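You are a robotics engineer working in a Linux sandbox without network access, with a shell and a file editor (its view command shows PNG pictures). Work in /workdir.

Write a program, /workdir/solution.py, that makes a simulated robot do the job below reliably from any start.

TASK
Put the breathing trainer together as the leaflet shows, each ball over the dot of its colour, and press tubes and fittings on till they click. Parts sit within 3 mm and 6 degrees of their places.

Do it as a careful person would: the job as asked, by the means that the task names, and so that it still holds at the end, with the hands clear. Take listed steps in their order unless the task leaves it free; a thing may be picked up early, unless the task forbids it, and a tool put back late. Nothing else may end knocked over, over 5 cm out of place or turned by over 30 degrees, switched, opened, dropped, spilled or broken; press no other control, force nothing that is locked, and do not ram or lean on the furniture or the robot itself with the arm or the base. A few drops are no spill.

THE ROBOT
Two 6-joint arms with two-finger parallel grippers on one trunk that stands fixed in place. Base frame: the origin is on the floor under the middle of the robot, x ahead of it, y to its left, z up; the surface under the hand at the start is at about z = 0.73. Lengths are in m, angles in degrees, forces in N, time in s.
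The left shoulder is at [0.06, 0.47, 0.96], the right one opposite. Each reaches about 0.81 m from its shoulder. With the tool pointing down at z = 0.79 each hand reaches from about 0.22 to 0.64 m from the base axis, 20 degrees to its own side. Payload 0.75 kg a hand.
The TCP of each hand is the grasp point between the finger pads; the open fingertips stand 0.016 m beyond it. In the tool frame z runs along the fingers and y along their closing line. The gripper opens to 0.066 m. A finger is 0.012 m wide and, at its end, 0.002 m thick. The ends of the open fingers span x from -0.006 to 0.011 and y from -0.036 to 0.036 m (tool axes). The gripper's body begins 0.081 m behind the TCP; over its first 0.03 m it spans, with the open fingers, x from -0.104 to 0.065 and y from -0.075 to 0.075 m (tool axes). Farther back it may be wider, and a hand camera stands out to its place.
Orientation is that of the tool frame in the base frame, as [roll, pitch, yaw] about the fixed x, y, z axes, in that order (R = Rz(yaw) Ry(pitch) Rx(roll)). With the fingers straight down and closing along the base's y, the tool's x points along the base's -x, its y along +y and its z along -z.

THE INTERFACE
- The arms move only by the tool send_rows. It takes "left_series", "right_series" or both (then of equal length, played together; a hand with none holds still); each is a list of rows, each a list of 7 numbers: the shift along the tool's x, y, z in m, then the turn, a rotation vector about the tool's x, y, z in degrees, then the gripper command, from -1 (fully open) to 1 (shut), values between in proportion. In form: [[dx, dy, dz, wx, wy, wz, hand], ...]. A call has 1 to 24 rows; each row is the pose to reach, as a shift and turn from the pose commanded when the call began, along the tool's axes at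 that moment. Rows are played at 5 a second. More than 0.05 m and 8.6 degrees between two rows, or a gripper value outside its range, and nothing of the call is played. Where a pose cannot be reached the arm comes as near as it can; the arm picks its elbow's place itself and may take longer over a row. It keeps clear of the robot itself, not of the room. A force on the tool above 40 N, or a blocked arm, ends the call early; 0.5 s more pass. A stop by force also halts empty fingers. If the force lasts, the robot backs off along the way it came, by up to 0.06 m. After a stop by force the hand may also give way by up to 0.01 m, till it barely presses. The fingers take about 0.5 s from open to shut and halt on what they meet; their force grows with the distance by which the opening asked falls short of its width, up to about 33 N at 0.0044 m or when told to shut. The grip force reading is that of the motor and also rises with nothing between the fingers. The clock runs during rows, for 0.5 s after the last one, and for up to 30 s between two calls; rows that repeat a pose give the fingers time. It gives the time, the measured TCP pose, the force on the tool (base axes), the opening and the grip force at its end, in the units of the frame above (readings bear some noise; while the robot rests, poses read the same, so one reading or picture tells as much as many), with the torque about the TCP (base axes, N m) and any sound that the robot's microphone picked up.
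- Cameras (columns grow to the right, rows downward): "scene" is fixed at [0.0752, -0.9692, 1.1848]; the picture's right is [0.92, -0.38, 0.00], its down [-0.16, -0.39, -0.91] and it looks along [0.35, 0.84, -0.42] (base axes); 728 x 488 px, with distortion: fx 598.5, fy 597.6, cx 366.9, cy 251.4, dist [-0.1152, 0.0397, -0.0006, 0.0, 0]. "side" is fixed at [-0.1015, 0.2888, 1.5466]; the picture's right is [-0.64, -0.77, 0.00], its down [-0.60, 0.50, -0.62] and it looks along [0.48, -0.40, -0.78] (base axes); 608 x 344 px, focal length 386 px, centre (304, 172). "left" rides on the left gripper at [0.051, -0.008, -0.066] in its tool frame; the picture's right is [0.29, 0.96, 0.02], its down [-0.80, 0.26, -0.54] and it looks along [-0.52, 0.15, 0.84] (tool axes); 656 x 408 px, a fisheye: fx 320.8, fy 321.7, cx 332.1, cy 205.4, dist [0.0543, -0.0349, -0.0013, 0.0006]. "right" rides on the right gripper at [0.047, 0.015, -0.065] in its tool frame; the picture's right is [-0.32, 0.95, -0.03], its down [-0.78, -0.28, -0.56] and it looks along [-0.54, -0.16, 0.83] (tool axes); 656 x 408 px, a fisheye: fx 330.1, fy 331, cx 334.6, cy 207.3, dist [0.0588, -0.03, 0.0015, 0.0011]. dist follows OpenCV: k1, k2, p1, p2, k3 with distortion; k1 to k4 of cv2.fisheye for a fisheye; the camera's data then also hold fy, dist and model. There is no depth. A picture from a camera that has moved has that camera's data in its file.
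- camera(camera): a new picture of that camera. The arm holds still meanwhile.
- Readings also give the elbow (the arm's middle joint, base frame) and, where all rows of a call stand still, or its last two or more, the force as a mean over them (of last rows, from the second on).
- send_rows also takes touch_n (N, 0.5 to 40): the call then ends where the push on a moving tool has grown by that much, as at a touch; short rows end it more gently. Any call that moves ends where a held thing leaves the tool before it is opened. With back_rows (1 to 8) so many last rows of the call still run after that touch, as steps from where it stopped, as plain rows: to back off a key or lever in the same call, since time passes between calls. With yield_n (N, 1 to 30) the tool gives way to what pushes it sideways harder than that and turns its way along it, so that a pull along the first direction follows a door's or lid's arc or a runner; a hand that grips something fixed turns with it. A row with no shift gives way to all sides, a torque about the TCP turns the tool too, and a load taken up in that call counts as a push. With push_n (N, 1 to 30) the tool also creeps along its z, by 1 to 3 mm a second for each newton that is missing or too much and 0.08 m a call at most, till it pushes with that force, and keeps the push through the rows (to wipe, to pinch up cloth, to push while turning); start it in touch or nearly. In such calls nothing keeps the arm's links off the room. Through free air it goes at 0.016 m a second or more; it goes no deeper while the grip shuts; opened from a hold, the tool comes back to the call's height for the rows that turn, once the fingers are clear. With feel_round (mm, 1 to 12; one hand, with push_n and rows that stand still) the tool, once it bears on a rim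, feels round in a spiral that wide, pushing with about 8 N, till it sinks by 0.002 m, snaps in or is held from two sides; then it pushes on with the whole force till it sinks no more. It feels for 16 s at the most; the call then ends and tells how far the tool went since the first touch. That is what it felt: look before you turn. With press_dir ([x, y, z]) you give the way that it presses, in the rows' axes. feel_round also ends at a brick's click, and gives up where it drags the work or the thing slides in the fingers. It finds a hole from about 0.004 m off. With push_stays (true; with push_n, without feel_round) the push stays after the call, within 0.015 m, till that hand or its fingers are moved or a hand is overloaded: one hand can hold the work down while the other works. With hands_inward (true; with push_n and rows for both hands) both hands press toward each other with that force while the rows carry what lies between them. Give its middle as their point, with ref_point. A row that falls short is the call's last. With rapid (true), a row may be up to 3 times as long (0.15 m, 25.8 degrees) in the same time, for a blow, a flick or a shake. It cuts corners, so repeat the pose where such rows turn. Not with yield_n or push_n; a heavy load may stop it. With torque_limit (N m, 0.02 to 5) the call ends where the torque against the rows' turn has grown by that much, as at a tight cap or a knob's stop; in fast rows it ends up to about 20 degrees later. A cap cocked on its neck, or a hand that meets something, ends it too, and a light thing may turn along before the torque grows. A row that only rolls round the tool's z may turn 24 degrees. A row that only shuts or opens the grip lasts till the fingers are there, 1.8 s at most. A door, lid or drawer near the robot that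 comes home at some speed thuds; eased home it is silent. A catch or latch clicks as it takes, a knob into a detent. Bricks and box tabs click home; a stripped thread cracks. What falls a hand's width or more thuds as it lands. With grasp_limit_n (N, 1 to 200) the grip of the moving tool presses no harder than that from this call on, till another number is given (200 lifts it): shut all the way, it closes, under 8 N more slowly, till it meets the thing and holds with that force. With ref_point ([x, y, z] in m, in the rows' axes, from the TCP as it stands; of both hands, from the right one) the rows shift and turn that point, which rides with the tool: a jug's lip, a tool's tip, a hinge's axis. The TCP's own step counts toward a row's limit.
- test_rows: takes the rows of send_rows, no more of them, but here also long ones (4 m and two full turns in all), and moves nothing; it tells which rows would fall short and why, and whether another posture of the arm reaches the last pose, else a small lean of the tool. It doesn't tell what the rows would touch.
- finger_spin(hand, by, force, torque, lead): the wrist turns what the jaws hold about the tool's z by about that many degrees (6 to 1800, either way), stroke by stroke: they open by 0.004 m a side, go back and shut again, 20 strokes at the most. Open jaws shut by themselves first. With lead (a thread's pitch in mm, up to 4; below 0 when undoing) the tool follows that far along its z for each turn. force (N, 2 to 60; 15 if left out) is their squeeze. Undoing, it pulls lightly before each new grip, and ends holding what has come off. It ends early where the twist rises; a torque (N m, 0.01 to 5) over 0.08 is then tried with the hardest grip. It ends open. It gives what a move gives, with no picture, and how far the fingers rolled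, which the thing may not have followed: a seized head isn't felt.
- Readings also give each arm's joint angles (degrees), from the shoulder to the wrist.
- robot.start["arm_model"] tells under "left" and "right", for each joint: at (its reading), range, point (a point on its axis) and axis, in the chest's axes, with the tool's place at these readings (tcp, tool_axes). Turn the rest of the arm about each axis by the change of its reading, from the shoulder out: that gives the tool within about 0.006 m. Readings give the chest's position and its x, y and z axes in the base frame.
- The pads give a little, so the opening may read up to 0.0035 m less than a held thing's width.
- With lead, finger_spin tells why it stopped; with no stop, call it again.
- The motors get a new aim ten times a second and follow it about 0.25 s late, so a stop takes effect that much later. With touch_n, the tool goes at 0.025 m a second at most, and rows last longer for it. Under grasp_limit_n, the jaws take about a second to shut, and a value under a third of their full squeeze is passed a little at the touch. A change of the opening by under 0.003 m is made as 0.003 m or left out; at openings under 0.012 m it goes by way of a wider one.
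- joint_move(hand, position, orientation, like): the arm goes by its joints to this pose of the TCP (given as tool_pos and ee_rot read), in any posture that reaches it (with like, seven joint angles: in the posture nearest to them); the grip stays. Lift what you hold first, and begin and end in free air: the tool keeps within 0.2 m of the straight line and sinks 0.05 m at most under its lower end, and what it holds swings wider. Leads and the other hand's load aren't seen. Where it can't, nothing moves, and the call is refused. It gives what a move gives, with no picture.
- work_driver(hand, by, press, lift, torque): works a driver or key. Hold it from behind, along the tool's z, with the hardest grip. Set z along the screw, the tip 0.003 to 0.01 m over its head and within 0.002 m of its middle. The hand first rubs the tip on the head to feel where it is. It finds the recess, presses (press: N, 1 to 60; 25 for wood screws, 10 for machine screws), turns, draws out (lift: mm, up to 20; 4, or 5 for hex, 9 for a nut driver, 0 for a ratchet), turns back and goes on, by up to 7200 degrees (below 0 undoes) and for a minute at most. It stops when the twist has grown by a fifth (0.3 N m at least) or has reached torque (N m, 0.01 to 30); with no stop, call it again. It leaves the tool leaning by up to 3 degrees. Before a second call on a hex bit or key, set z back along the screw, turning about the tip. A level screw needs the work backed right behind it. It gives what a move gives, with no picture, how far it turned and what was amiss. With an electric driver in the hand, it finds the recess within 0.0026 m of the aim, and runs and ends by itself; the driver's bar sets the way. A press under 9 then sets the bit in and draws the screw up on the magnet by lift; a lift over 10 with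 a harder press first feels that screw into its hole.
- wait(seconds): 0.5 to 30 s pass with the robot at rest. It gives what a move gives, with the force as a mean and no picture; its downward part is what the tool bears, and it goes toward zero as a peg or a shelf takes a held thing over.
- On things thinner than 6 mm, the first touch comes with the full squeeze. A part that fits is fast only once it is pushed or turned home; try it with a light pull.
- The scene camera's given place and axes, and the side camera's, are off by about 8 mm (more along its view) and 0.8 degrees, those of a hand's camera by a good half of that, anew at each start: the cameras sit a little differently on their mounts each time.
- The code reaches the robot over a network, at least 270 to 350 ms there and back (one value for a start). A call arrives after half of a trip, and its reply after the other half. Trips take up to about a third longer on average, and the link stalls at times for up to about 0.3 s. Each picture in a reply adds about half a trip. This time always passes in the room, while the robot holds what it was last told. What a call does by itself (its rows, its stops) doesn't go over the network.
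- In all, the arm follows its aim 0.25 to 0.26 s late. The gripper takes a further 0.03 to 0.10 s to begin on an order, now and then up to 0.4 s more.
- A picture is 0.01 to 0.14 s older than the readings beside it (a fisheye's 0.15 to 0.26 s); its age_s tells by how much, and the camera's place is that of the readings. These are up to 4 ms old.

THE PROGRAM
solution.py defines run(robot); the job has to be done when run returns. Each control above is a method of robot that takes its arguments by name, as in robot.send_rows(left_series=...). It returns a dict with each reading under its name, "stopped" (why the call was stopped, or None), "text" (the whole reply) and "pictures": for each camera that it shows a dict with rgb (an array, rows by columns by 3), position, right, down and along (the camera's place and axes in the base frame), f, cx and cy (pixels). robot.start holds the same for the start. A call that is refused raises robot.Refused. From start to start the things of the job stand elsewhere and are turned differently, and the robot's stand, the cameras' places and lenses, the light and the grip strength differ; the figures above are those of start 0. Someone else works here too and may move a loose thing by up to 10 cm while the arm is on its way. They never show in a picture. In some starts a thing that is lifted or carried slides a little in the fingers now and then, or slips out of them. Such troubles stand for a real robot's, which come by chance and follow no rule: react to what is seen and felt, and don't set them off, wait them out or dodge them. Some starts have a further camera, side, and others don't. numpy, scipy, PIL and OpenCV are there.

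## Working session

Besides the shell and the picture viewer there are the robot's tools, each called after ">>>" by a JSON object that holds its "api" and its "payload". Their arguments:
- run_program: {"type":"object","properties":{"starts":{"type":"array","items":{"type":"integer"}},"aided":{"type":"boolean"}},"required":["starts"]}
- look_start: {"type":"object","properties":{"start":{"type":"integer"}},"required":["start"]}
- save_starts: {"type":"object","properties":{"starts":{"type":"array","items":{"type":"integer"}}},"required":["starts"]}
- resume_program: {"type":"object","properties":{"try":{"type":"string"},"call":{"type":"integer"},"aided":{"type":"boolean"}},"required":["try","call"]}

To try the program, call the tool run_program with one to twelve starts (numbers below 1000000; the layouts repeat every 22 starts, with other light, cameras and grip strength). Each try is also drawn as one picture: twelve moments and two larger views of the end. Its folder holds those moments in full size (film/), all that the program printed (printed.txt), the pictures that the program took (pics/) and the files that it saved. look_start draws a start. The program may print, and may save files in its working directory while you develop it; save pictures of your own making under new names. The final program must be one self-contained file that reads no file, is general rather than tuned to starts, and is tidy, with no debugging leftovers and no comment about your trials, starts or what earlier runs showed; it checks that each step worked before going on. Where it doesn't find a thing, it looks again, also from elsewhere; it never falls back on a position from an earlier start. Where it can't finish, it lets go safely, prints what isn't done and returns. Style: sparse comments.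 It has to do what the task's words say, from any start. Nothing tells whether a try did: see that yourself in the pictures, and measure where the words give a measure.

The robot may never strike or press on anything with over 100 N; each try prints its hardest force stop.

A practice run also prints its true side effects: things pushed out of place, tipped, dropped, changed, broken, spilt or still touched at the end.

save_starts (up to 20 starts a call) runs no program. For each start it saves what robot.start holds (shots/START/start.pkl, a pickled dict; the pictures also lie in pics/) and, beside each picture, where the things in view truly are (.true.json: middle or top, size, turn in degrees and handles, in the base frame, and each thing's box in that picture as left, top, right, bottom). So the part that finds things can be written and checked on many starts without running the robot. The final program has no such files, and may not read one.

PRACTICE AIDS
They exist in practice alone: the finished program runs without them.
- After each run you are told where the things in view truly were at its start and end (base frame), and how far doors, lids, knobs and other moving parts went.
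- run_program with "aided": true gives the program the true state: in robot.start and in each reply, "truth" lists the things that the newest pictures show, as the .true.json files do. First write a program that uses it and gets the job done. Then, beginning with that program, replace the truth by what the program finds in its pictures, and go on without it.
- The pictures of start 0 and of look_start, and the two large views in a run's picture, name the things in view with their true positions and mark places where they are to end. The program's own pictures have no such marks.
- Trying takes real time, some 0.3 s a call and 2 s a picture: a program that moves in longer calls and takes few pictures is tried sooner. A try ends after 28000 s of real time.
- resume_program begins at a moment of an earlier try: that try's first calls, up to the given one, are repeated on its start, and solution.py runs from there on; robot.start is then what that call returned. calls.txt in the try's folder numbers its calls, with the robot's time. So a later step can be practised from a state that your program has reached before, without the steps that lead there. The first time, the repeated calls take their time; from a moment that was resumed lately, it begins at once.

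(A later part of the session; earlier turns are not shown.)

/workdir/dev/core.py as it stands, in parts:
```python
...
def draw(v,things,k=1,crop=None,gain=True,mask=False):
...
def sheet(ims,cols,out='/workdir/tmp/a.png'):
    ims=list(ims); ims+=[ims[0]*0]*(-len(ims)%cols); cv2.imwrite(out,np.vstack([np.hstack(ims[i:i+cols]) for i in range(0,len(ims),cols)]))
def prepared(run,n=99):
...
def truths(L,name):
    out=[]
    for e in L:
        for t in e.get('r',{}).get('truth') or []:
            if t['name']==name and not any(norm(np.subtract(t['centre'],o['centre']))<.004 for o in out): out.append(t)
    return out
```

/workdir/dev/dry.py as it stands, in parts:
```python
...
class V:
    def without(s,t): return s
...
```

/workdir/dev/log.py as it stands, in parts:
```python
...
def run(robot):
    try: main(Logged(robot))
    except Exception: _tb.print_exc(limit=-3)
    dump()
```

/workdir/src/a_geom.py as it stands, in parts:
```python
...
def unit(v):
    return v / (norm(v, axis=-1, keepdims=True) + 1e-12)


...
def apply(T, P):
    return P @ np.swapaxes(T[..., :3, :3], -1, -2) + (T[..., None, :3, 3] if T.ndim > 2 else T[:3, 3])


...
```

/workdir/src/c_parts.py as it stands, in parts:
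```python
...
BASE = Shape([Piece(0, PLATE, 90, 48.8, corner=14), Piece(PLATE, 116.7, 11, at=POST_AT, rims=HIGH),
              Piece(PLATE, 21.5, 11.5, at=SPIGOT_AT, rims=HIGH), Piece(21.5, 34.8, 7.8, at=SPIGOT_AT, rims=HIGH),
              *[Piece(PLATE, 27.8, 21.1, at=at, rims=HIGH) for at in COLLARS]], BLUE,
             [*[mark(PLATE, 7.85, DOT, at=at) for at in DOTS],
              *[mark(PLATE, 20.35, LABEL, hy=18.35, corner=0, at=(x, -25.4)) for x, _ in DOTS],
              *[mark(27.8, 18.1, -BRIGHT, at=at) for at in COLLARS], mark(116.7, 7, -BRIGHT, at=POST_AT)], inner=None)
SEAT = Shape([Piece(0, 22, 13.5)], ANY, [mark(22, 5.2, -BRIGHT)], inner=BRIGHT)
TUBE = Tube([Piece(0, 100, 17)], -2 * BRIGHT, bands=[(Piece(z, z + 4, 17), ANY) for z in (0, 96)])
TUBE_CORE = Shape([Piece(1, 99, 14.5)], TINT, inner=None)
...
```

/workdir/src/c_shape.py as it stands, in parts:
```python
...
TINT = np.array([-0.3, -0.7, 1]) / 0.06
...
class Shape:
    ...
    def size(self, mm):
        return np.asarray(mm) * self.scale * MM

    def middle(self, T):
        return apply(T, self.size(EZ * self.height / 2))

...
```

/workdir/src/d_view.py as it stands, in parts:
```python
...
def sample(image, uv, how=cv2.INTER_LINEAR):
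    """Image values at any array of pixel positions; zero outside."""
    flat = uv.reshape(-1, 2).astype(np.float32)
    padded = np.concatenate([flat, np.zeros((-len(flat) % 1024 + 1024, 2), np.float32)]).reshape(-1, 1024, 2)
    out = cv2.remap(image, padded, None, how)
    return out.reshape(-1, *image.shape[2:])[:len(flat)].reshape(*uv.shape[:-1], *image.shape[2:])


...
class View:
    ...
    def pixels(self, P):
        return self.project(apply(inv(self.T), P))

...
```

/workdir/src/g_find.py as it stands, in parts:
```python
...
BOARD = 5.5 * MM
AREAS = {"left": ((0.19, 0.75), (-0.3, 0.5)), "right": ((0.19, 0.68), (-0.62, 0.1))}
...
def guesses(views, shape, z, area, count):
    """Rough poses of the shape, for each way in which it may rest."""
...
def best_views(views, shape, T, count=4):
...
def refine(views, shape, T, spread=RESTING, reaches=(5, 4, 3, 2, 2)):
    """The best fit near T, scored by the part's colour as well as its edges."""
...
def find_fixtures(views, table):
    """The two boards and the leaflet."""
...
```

```bash
cd /workdir; sed -i 's/^TINT = .*/TINT = np.array([-0.2, -0.8, 1]) \/ 0.05\nFLANK = np.array([0.1, -1, 0.5]) \/ 0.055/' src/c_shape.py; sed -i 's/17)\], -2 \* BRIGHT, bands/17)], FLANK, bands/' src/c_parts.py; cd dev; cat > t6.py <<'E'
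from core import *
from multiprocessing import Pool
cv2.setNumThreads(1)
if 't' in sys.argv[1]: TUBE.bands=[(b,TINT) for b,_ in TUBE.bands]
if 'b' in sys.argv[1]: TUBE.bands=TUBE.bands+[(b,TINT) for b,_ in TUBE.bands]
def one(run):
    arms,views,L,table,B=prepared(run); vs=[v.without([(BASE,B)]) for v in views if v.arm.side=='left']; tr=truths(L,'clear tube'); t0=time.time(); R=[]
    for T in guesses(vs,TUBE,table+BOARD/2,AREAS['left'],12):
        near=best_views(vs,TUBE,T)
        if not near: continue
        f=refine(near,TUBE,T); d=[norm(TUBE.middle(f.T)-t['centre']) for t in tr]
        R.append((f.score,min(d),int(np.argmin(d)),f,near[0]))
    out=run[-3:]; ims=[]; R.sort(key=lambda r:-r[0])
    for i,t in enumerate(tr):
        m=[r for r in R if r[2]==i and r[1]<.03]
        out+=' | %2d '%t['tilt']+('%d e%.0f'%(100*m[0][0],m[0][1]*1000) if m else 'MISS')
        if m: ims.append(draw(m[0][4],[(TUBE,m[0][3].T)],2,260))
    return out+' || '+' '.join('%d%s'%(100*r[0],'LS'[int(r[3].T[2,2]>.7)]) for r in [r for r in R if r[1]>.05][:3])+' t%.0f'%(time.time()-t0),ims
R=Pool(2).map(one,['009_start%d'%s for s in range(110,121)])
for r in R: print(r[0])
sheet([i for r in R for i in r[1]][:28],7)
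E
export OMP_NUM_THREADS=1; python t6.py a; python t6.py t; python t6.py b
```

```text
110 | 86 71 e5 | 90 67 e4 | 90 80 e6 || 42L 42S 41S t2
111 | 90 61 e7 | 90 65 e7 | 90 65 e6 || 57L 53L 52L t3
112 | 90 72 e7 | 90 60 e6 | 90 67 e6 || 44S 43S 41L t3
113 | 90 53 e3 |  0 55 e3 | 90 82 e2 || 56S 48S 43L t3
114 | 90 67 e3 | 86 69 e3 | 90 67 e3 || 56L 44L 43S t2
115 | 90 76 e4 | 90 63 e3 | 94 76 e4 || 51L 43L 42L t3
116 | 90 88 e6 | 90 55 e5 | 90 89 e6 || 45L 39L 39L t3
117 | 90 65 e6 | 90 63 e5 |  0 58 e4 || 43L 41L 38L t3
118 | 90 66 e3 | 90 52 e3 |  0 50 e3 || 49L 39S 39S t2
119 | 90 67 e4 | 90 68 e5 | 90 62 e4 || 49L 48L 46L t3
120 | 90 67 e4 | 90 65 e4 | 90 65 e5 || 57L 56L 51L t3
110 | 86 65 e5 | 90 65 e4 | 90 74 e6 || 48L 46L 41L t2
111 | 90 60 e7 | 90 67 e7 | 90 63 e6 || 51L 49L 48L t2
112 | 90 66 e7 | 90 57 e6 | 90 60 e6 || 39L 37L 36L t2
113 | 90 51 e3 |  0 MISS | 90 82 e2 || 39L 37L 36L t2
114 | 90 65 e3 | 86 66 e3 | 90 62 e3 || 51L 36L 36L t2
115 | 90 77 e4 | 90 64 e2 | 94 77 e4 || 38L 36L 36L t2
116 | 90 88 e6 | 90 53 e5 | 90 90 e6 || 38L 38L 37L t2
117 | 90 64 e6 | 90 61 e6 |  0 MISS || 36L 34L 28L t2
118 | 90 67 e3 | 90 55 e3 |  0 MISS || 41L 40L 38L t2
119 | 90 66 e4 | 90 69 e5 | 90 62 e4 || 40L 39L 38L t2
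120 | 90 67 e4 | 90 66 e4 | 90 61 e5 || 47L 46L 44L t2
110 | 86 66 e5 | 90 59 e4 | 90 74 e6 || 40L 39L 37L t3
111 | 90 58 e7 | 90 63 e7 | 90 64 e6 || 53L 47L 46L t4
112 | 90 68 e7 | 90 57 e6 | 90 61 e6 || 38S 36L 35S t3
113 | 90 49 e3 |  0 44 e2 | 90 80 e2 || 44L 39L 36L t3
114 | 90 62 e3 | 86 66 e3 | 90 62 e4 || 49L 39S 39L t3
115 | 90 75 e4 | 90 59 e2 | 94 72 e4 || 40L 40L 40L t3
116 | 90 87 e6 | 90 51 e5 | 90 87 e6 || 40L 37L 37L t3
117 | 90 62 e6 | 90 56 e5 |  0 53 e4 || 42L 38L 35L t3
118 | 90 68 e3 | 90 48 e3 |  0 42 e3 || 43L 37L 36L t3
119 | 90 63 e4 | 90 66 e5 | 90 61 e4 || 42L 37S 36S t4
120 | 90 64 e5 | 90 62 e4 | 90 60 e5 || 49L 49L 46L t4
```

```bash
cd /workdir/dev; sed -i 's/        if m: ims.append(draw(m\[0\]\[4\].*/        if m and m[0][0]<.6: ims.append(draw(m[0][4],[(TUBE,m[0][3].T)],2,260))\n    ims+=[draw(r[4],[(TUBE,r[3].T)],2,260) for r in [r for r in R if r[1]>.05][:2] if r[0]>.43]/; s/\[:28\],7/[:24],6/' t6.py; OMP_NUM_THREADS=1 python t6.py a >/dev/null
```

```text
(no output)
```

View /workdir/tmp/a.png

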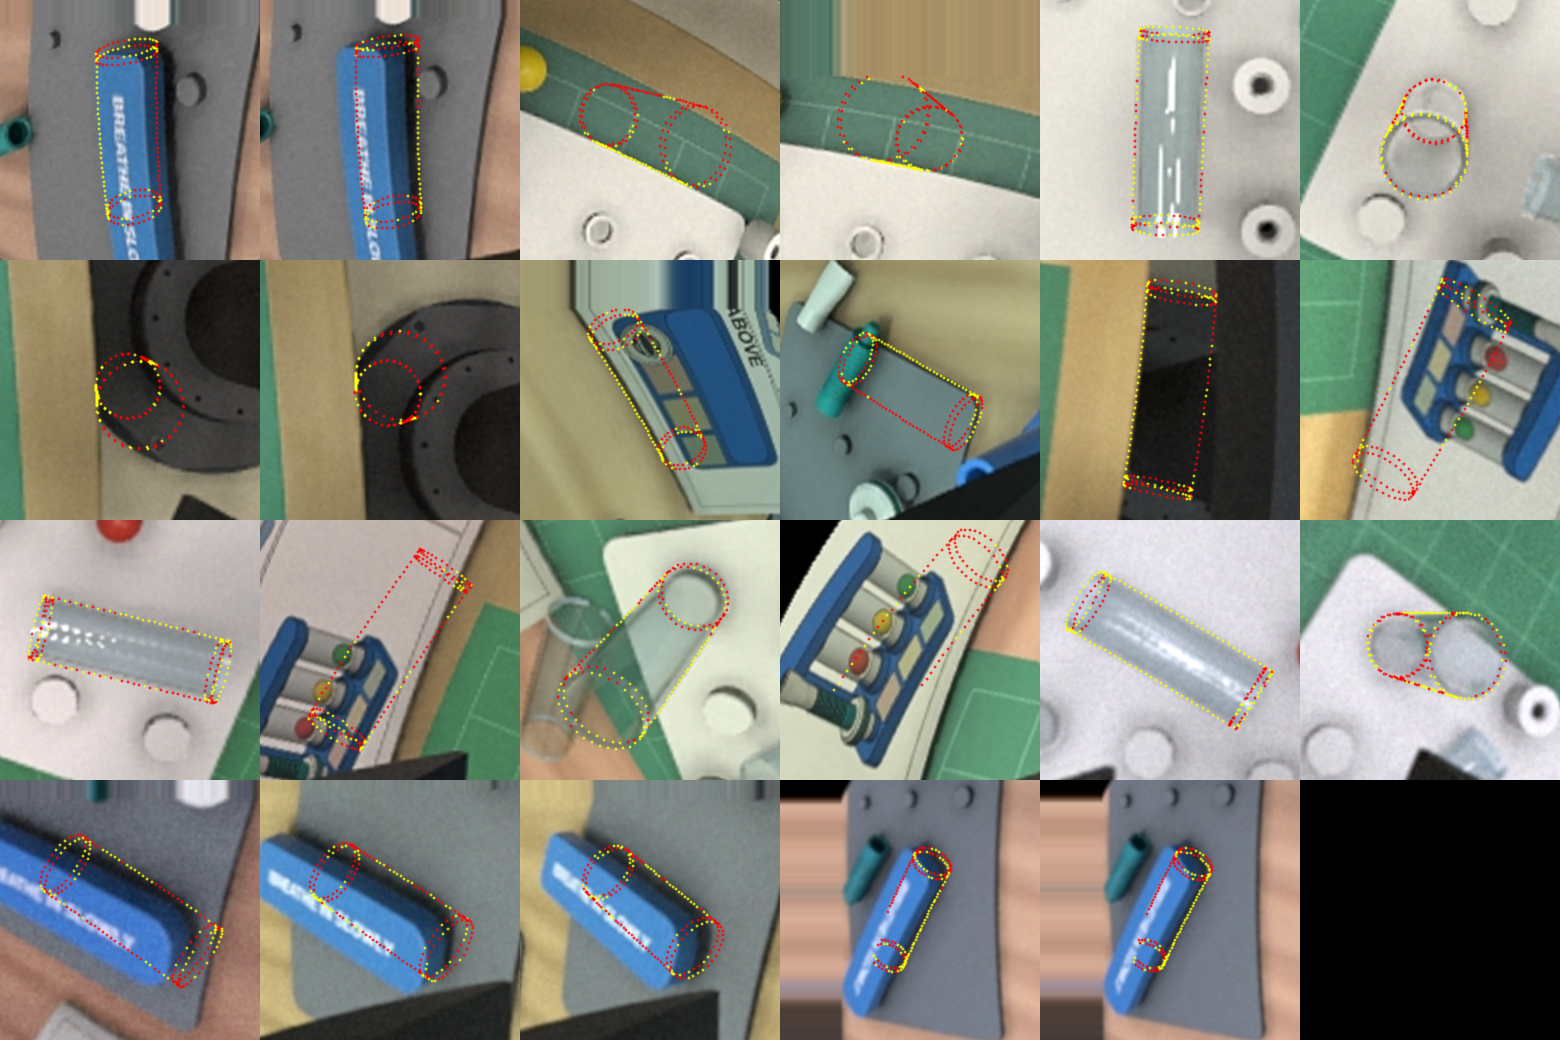

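```bash
cd /workdir/dev; cat > t10.py <<'E'
from core import *
from multiprocessing import Pool
cv2.setNumThreads(1)
def flat(vs,T,hx,hy,z,res):
    g=np.stack(np.broadcast_arrays(np.arange(-hx,hx,res)+res/2,-np.arange(-hy,hy,res)[:,None]-res/2,z),-1); P=apply(T,BASE.size(g)); t=0; W=1e-9
    for v in vs:
        uv=v.pixels(P); w=(sample(v.clear,uv,0)*(unit(v.T[:3,3]-P)[...,2].clip(0)**4/norm(v.T[:3,3]-P,axis=-1))**6)[...,None]; t=t+w*sample(v.rgb,uv); W=W+w
    return (t/W)[...,::-1].astype('u1')
def one(run):
    arms,views,L,table,B=prepared(run); vs=[v.without([(BASE,B)]) for v in views]; F=find_fixtures(vs,table)
    ims=[flat(vs,T,140,105,12,1.) for s,T in F[:-1]]
    return np.vstack((ims*2)[:2])
R=Pool(2).map(one,['009_start%d'%s for s in range(110,120)])
sheet(R,5)
E
OMP_NUM_THREADS=1 python t10.py
```

```text
(no output)
```

View /workdir/tmp/a.png

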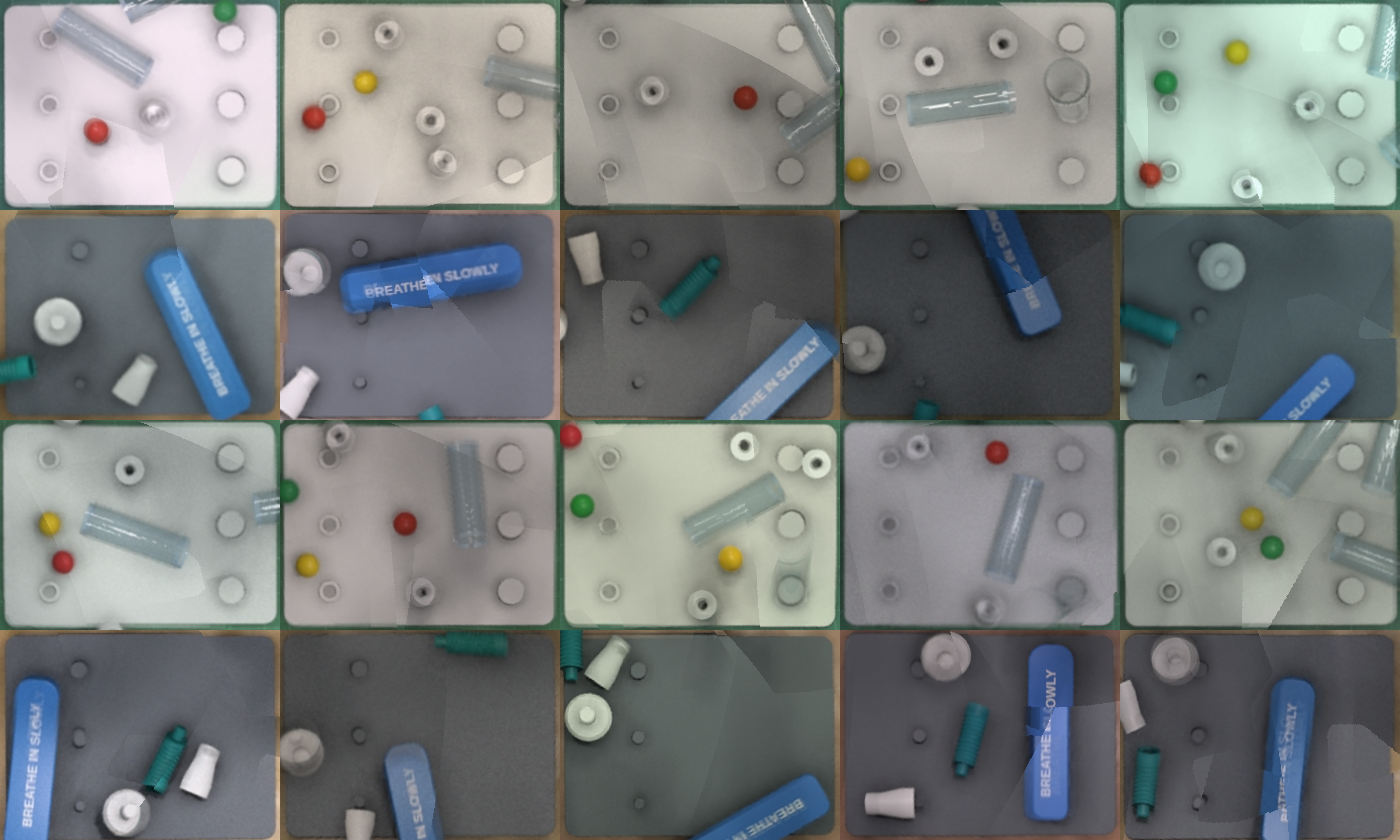

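```bash
cd /workdir && cat mk.sh && cat src/order.txt; wc -l src/* dev/*; ls runs
```

```text
#!/bin/bash
cd /workdir; (cd src; cat $(cat order.txt)) > solution.py; for f in "$@"; do cat dev/$f.py >> solution.py; done; python -c "import ast;ast.parse(open('/workdir/solution.py').read())"
a_geom.py b_kin.py c_arm.py c_shape.py c_parts.py d_view.py e_fit.py f_calib.py g_find.py h_plan.py i_job.py
    77 src/a_geom.py
    57 src/b_kin.py
   142 src/c_arm.py
    40 src/c_parts.py
   153 src/c_shape.py
    95 src/d_view.py
   125 src/e_fit.py
   116 src/f_calib.py
   102 src/g_find.py
   129 src/h_plan.py
   345 src/i_job.py
     1 src/order.txt
    34 dev/b1.py
   109 dev/b2.py
     0 dev/base_m.pkl
    68 dev/core.py
    53 dev/dry.py
   126 dev/e1.pkl
    13 dev/e1.py
    10 dev/e2.py
    24 dev/e3.py
    69 dev/f1.py
    13 dev/fake.py
     9 dev/fing.pkl
    16 dev/g1.py
    44 dev/h.py
    18 dev/k1.py
    13 dev/k2.py
    27 dev/k3.py
    16 dev/k4.py
    25 dev/kin0.py
    23 dev/lay.py
    31 dev/log.py
    77 dev/mf.py
    18 dev/p1.py
    18 dev/rep.py
     6 dev/rs.py
    11 dev/sh.py
     9 dev/snd.py
     3 dev/state.py
    14 dev/t1.py
    14 dev/t10.py
    25 dev/t2.py
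    10 dev/t3.py
    10 dev/t4.py
    19 dev/t5.py
    22 dev/t6.py
    10 dev/t7.py
     6 dev/t8.py
    14 dev/t9.py
    18 dev/tr.py
    29 dev/v0.py
    56 dev/x0.py
    34 dev/x1.py
    26 dev/x2.py
    31 dev/x3.py
    53 dev/x4.py
    24 dev/x5.py
    19 dev/x6.py
    50 dev/x7.py
    35 dev/xs.py
  2784 total
003_start0
004_start0
005_start0
006_start0
007_start3
007_start8
008_start8
009_start110
009_start111
009_start112
009_start113
009_start114
009_start115
009_start116
009_start117
009_start118
009_start119
009_start120
010_start118
010_start124
010_start129
011_start118
012_start115
012_start118
012_start129
013_start115
014_start115
015_start115
016_start115
017_start115
```

```bash
cd /workdir && cat src/a_geom.py src/b_kin.py src/c_arm.py
```

```text
"""Assembles the three-ball breathing trainer with two arms and their hand cameras."""
import copy
import itertools

import cv2
import numpy as np
from numpy.linalg import inv, norm
from scipy.optimize import least_squares
from scipy.spatial import ConvexHull
from scipy.spatial.transform import Rotation

MM = 0.001
DEG = np.pi / 180
EX, EY, EZ = np.eye(3)


class Trouble(Exception):
    """A step failed in a way that a fresh attempt may cure."""


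# ---------------------------------------------------------------- geometry

def unit(v):
    return v / (norm(v, axis=-1, keepdims=True) + 1e-12)


def wrap(a):
    return (a + np.pi) % (2 * np.pi) - np.pi


def frame(R, p=0.0):
    T = np.zeros(np.shape(R)[:-2] + (4, 4))
    T[..., :3, :3], T[..., :3, 3], T[..., 3, 3] = R, p, 1
    return T


def shift(*p):
    p = np.array(p[0] if len(p) == 1 else p, float)
    return frame(np.broadcast_to(np.eye(3), p.shape[:-1] + (3, 3)), p)


def turn(axis, angle):
    i, j = (axis + 1) % 3, (axis + 2) % 3
    T = shift(np.zeros(np.shape(angle) + (3,)))
    T[..., i, i] = T[..., j, j] = np.cos(angle)
    T[..., j, i], T[..., i, j] = np.sin(angle), -np.sin(angle)
    return T


def from_twist(x):
    return frame(cv2.Rodrigues(np.array(x[3:6], float))[0], x[:3])


def to_twist(T):
    return np.concatenate([T[..., :3, 3], Rotation.from_matrix(T[..., :3, :3]).as_rotvec()], -1)


def apply(T, P):
    return P @ np.swapaxes(T[..., :3, :3], -1, -2) + (T[..., None, :3, 3] if T.ndim > 2 else T[:3, 3])


def along(p, z, x=None):
    """Frame at p whose z axis is z and whose x axis is as near to x as can be."""
    z = unit(np.array(z, float))
    x = np.eye(3)[np.abs(z).argmin()] if x is None else x
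    y = unit(np.cross(z, x))
    return frame(np.stack([np.cross(y, z), y, z], -1), p)


def blend(A, B, u):
    d = to_twist(inv(A) @ B)
    return A @ from_twist(d * u)


def angle_between(a, b):
    return np.arccos(np.clip((unit(a) * unit(b)).sum(-1), -1, 1))


# ---------------------------------------------------------------- kinematics

UPPER, FORE, HAND = np.array([0.0596, 0, 0.30]), 0.30, 0.20
JOINT_LOW = np.array([-175, -104, 2, -175, -105, -175]) * DEG
JOINT_HIGH = np.array([175, 70, 178, 175, 126, 175]) * DEG


def chain(q):
    """Elbow, wrist and tool frames about the shoulder."""
    q = np.moveaxis(q, -1, 0)
    elbow = turn(2, q[0]) @ turn(1, q[1]) @ shift(UPPER) @ turn(1, q[2])
    wrist = elbow @ shift(0, 0, FORE) @ turn(2, q[3])
    return elbow, wrist, wrist @ turn(1, q[4]) @ turn(2, q[5]) @ shift(0, 0, HAND)


def postures(T):
    """Both wrist postures for tool frames about the shoulder; NaN where out of reach."""
    w = T[..., :3, 3] - HAND * T[..., :3, 2]
    r, a, lean = np.hypot(w[..., 0], w[..., 1]), norm(UPPER), np.arctan2(UPPER[0], UPPER[2])
    c = (r ** 2 + w[..., 2] ** 2 - a * a - FORE ** 2) / (2 * a * FORE)
    bend = np.arccos(np.where(np.abs(c) < 1, c, np.nan))
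    q0 = np.arctan2(w[..., 1], w[..., 0])
    q1 = np.arctan2(r, w[..., 2]) - np.arctan2(FORE * np.sin(bend), a + FORE * np.cos(bend)) - lean
    q2 = bend + lean
    R = turn(1, -q1 - q2) @ turn(2, -q0) @ T
    q3, q5 = np.arctan2(R[..., 1, 2], R[..., 0, 2]), np.arctan2(R[..., 2, 1], -R[..., 2, 0])
    q4 = np.arccos(np.clip(R[..., 2, 2], -1, 1))
    return np.stack([np.stack([q0, q1, q2, q3, q4, q5], -1),
                     np.stack([q0, q1, q2, wrap(q3 + np.pi), -q4, wrap(q5 + np.pi)], -1)], -2)


def nearest_posture(T, like):
    Q = postures(T)
    Q = like + wrap(Q - like)
    return Q[np.argmin(np.abs(Q - like).sum(-1))]


def jacobian(q, point=0 * EZ):
    """Shift of a point given in the tool's frame, and the tool's turn, for a turn of each joint."""
    elbow, wrist, tool = chain(q)
    axes = np.array([EZ, elbow[:3, 1], elbow[:3, 1], wrist[:3, 2], wrist[:3, 1], tool[:3, 2]])
    origins = np.array([0 * EZ, 0 * EZ, elbow[:3, 3], *[wrist[:3, 3]] * 3])
    return np.c_[np.cross(axes, apply(tool, point) - origins), axes].T


def gravity_load(q):
    """Rough gravity torque on each joint, N m."""
    elbow, wrist, tool = chain(q)
    e, w, side = elbow[..., :3, 3], wrist[..., :3, 3], elbow[..., :3, 1]
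    hand = 8.8 * 0.08 * tool[..., :3, 2]
    fore = hand + (8.8 + 7.4 * 0.6) * (w - e)
    upper = fore + (8.8 + 7.4 + 7.8 * 0.7) * e
    pairs = (upper, side), (fore, side), (hand, wrist[..., :3, 2]), (hand, wrist[..., :3, 1])
    loads = [(np.cross(m, -EZ) * axis).sum(-1) for m, axis in pairs]
    return np.stack([0 * loads[0], *loads, 0 * loads[0]], -1)


# ---------------------------------------------------------------- one arm

# For each joint, in degrees: sag per N m, play, play per N m, bias, and the error of the reckoned command.
FRICTION = np.array([[0, 0.14, 0.11, 0.8, 0.8, 0], [0.12, 0.3, 0.1, 0.15, 0.2, 0.15], [0, 0.06, 0.06, 0.3, 0.4, 0],
                     [0] * 6, [0] * 6]).T * DEG
FRICTION_SPREAD = np.array([[0, 0.015, 0.03, 0.3, 0.3, 0], [0.05, 0.1, 0.08, 0.08, 0.08, 0.08], [0, 0.015, 0.02, 0.2, 0.2, 0],
                            [0.08] * 6, [0] * 6]).T * DEG
JITTER = np.array([0.55 * MM] * 3 + [0.15 * DEG] * 3)
FINGERTIP = np.array([3.7, 0, 17.3]) * MM
WIDEST = 0.066


class Arm:
    """Poses are those of the point between the fingertips, corrected by the calibration."""

    def __init__(self, robot, side):
        self.robot, self.side = robot, side
        start, model = robot.start, robot.start["arm_model"][side]
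        up = np.sign(model["axis"][0][2])
        self.mirror = np.array([up, 1, 1, up, 1, up])
        self.shoulder = shift(np.add(model["point"][1], start["chest position"]))
        self.calibrate(np.zeros(24))
        self.heading, self.friction, self.doubt = np.ones(6), FRICTION.copy(), np.eye(5) * FRICTION_SPREAD[:, None] ** 2
        self.jaw, self.held, self.sounds, self.stopped = -1.0, None, [], None
        self.note(start)
        self.command = self.q.copy()
        self.eye = inv(self.shoulder @ chain(self.q)[2] @ shift(FINGERTIP)) @ camera_frame(start["pictures"][side])

    def calibrate(self, x):
        self.offset, self.flex = x[:6], x[6:12]
        self.root, self.tip = self.shoulder @ from_twist(x[12:18]), shift(FINGERTIP) @ from_twist(x[18:24])

    def pose(self, q=None):
        q = self.q if q is None else q
        return self.root @ chain(q + self.offset + self.flex * gravity_load(q))[2] @ self.tip

    def postures(self, T):
        q = postures(inv(self.root) @ T @ inv(self.tip)) - self.offset
        return q - self.flex * gravity_load(q)

    def solve(self, T, like=None):
        like = self.q if like is None else like
        Q = like + wrap(self.postures(T) - like)
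        return Q[np.argmin(np.abs(Q - like).sum(-1))]

    def note(self, reply):
        get = lambda key: np.array(reply[self.side + "_" + key], float)
        read = frame(Rotation.from_euler("xyz", get("ee_rot"), degrees=True).as_matrix(), get("tool_pos"))
        joints = np.delete(get("joint angles"), 2) * DEG * self.mirror
        q = nearest_posture(inv(self.shoulder) @ read, joints)
        self.q = q if np.abs(q - joints).max() < 2 * DEG else joints
        self.gap, self.force = float(get("finger_gap")), get("ft_force")
        self.stopped, self.text = reply["stopped"], reply["text"]

    @staticmethod
    def terms(q, heading):
        load = gravity_load(q)
        return np.c_[load, -heading, -heading * np.abs(load), np.ones((6, 2))]

    def lag(self, q, heading):
        """How far the joints come to rest from their command."""
        return (self.terms(q, heading) * self.friction).sum(1)

    def learn(self, moved):
        """Kalman update of the friction of the joints that moved."""
        terms = self.terms(self.q, self.heading)
        gain = np.einsum("jab,jb->ja", self.doubt, terms) * moved[:, None]
        variance = (gain * terms).sum(1) + np.square(inv(jacobian(self.q)) * JITTER).sum(1) + (0.08 * DEG) ** 2
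        limit = 3 * np.sqrt(variance)
        miss = np.clip(self.q - self.command - self.lag(self.q, self.heading), -limit, limit)
        self.friction += gain * (miss / variance)[:, None]
        self.doubt -= gain[:, None] * gain[:, :, None] / variance[:, None, None]

    def reckon(self, command, doubt):
        self.friction[:, 4] = self.doubt[:, 4] = self.doubt[:, :, 4] = 0
        self.doubt[:, 4, 4] = doubt ** 2
        self.command = self.q - self.lag(self.q, self.heading) if command is None else command

    def swing(self, q):
        moved = np.abs(q - self.q) > 0.5 * DEG
        heading = np.where(moved, np.sign(q - self.q), self.heading)
        command = q - self.lag(q, heading) + self.friction[:, 4]
        T = self.shoulder @ chain(command)[2]
        self.note(self.robot.joint_move(
            hand=self.side, position=T[:3, 3].tolist(), like=np.insert(command * self.mirror / DEG, 2, 0).tolist(),
            orientation=Rotation.from_matrix(T[:3, :3]).as_euler("xyz", degrees=True).tolist()))
        self.heading = heading
        self.reckon(command, 0.08 * DEG)
        if not self.stopped:
            self.learn(moved)

    def play(self, commands, **options):
        """Sends joint commands as rows; true if they all ran."""
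        for first in range(0, len(commands), 24):
            part = np.array(commands[first:first + 24])
            rows = to_twist(inv(chain(self.command)[2]) @ chain(part)[2])
            rows = np.column_stack([rows[:, :3], rows[:, 3:] / DEG, np.full(len(rows), self.jaw)])
            self.note(self.robot.send_rows(**{self.side + "_series": rows.tolist()}, **options))
            self.command = part[-1]
            if self.stopped:
                self.reckon(None, 0.4 * DEG)
                return False
        return True

    def glide(self, T, speed=0.08, **options):
        """Straight move with the joints' play taken up beforehand; true unless it was stopped."""
        A = self.pose()
        d = to_twist(inv(A) @ T)
        n = int(np.ceil(max(norm(d[:3]) / (0.2 * speed), norm(d[3:]) / (5 * DEG), 1)))
        u = np.arange(1, n + 1) / n
        path = [self.q]
        for k in u + 0.7 * u * (1 - u):
            path.append(self.solve(A @ from_twist(d * k), path[-1]))
        path = np.array(path)
        if not np.isfinite(path).all():
            raise Trouble("out of reach")
        moved = np.abs(path - self.q).max(0) > 0.03 * DEG
        commands = []
        for a, b in zip(path, path[1:]):
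            heading = np.where(moved & (np.abs(b - a) > 0.02 * DEG / n), np.sign(b - a), self.heading)
            if not commands and (heading != self.heading).any():
                commands.append(np.where(heading != self.heading, a - self.lag(a, 0.7 * heading), self.command))
            commands.append(np.where(moved, b - self.lag(b, heading), self.command))
            self.heading = heading
        done = self.play(commands + commands[-1:], **options)
        if done:
            self.learn(np.abs(self.q - path[0]) > 0.15 * DEG)
        return done

    def lower(self, T, tolerance):
        """Comes down to a pose, never back up, until it is near enough sideways."""
        for spare in (1.5, 0.5, -0.5):
            if not self.glide(shift(0, 0, spare * MM) @ T):
                raise Trouble("a move was stopped")
            if norm((self.pose() - T)[:2, 3]) < tolerance:
                break

    def open(self, gap, **options):
        self.jaw = float(np.clip(1 - 2 * gap / WIDEST, -1, 1))
        self.play([self.command] * 3, **options)
```

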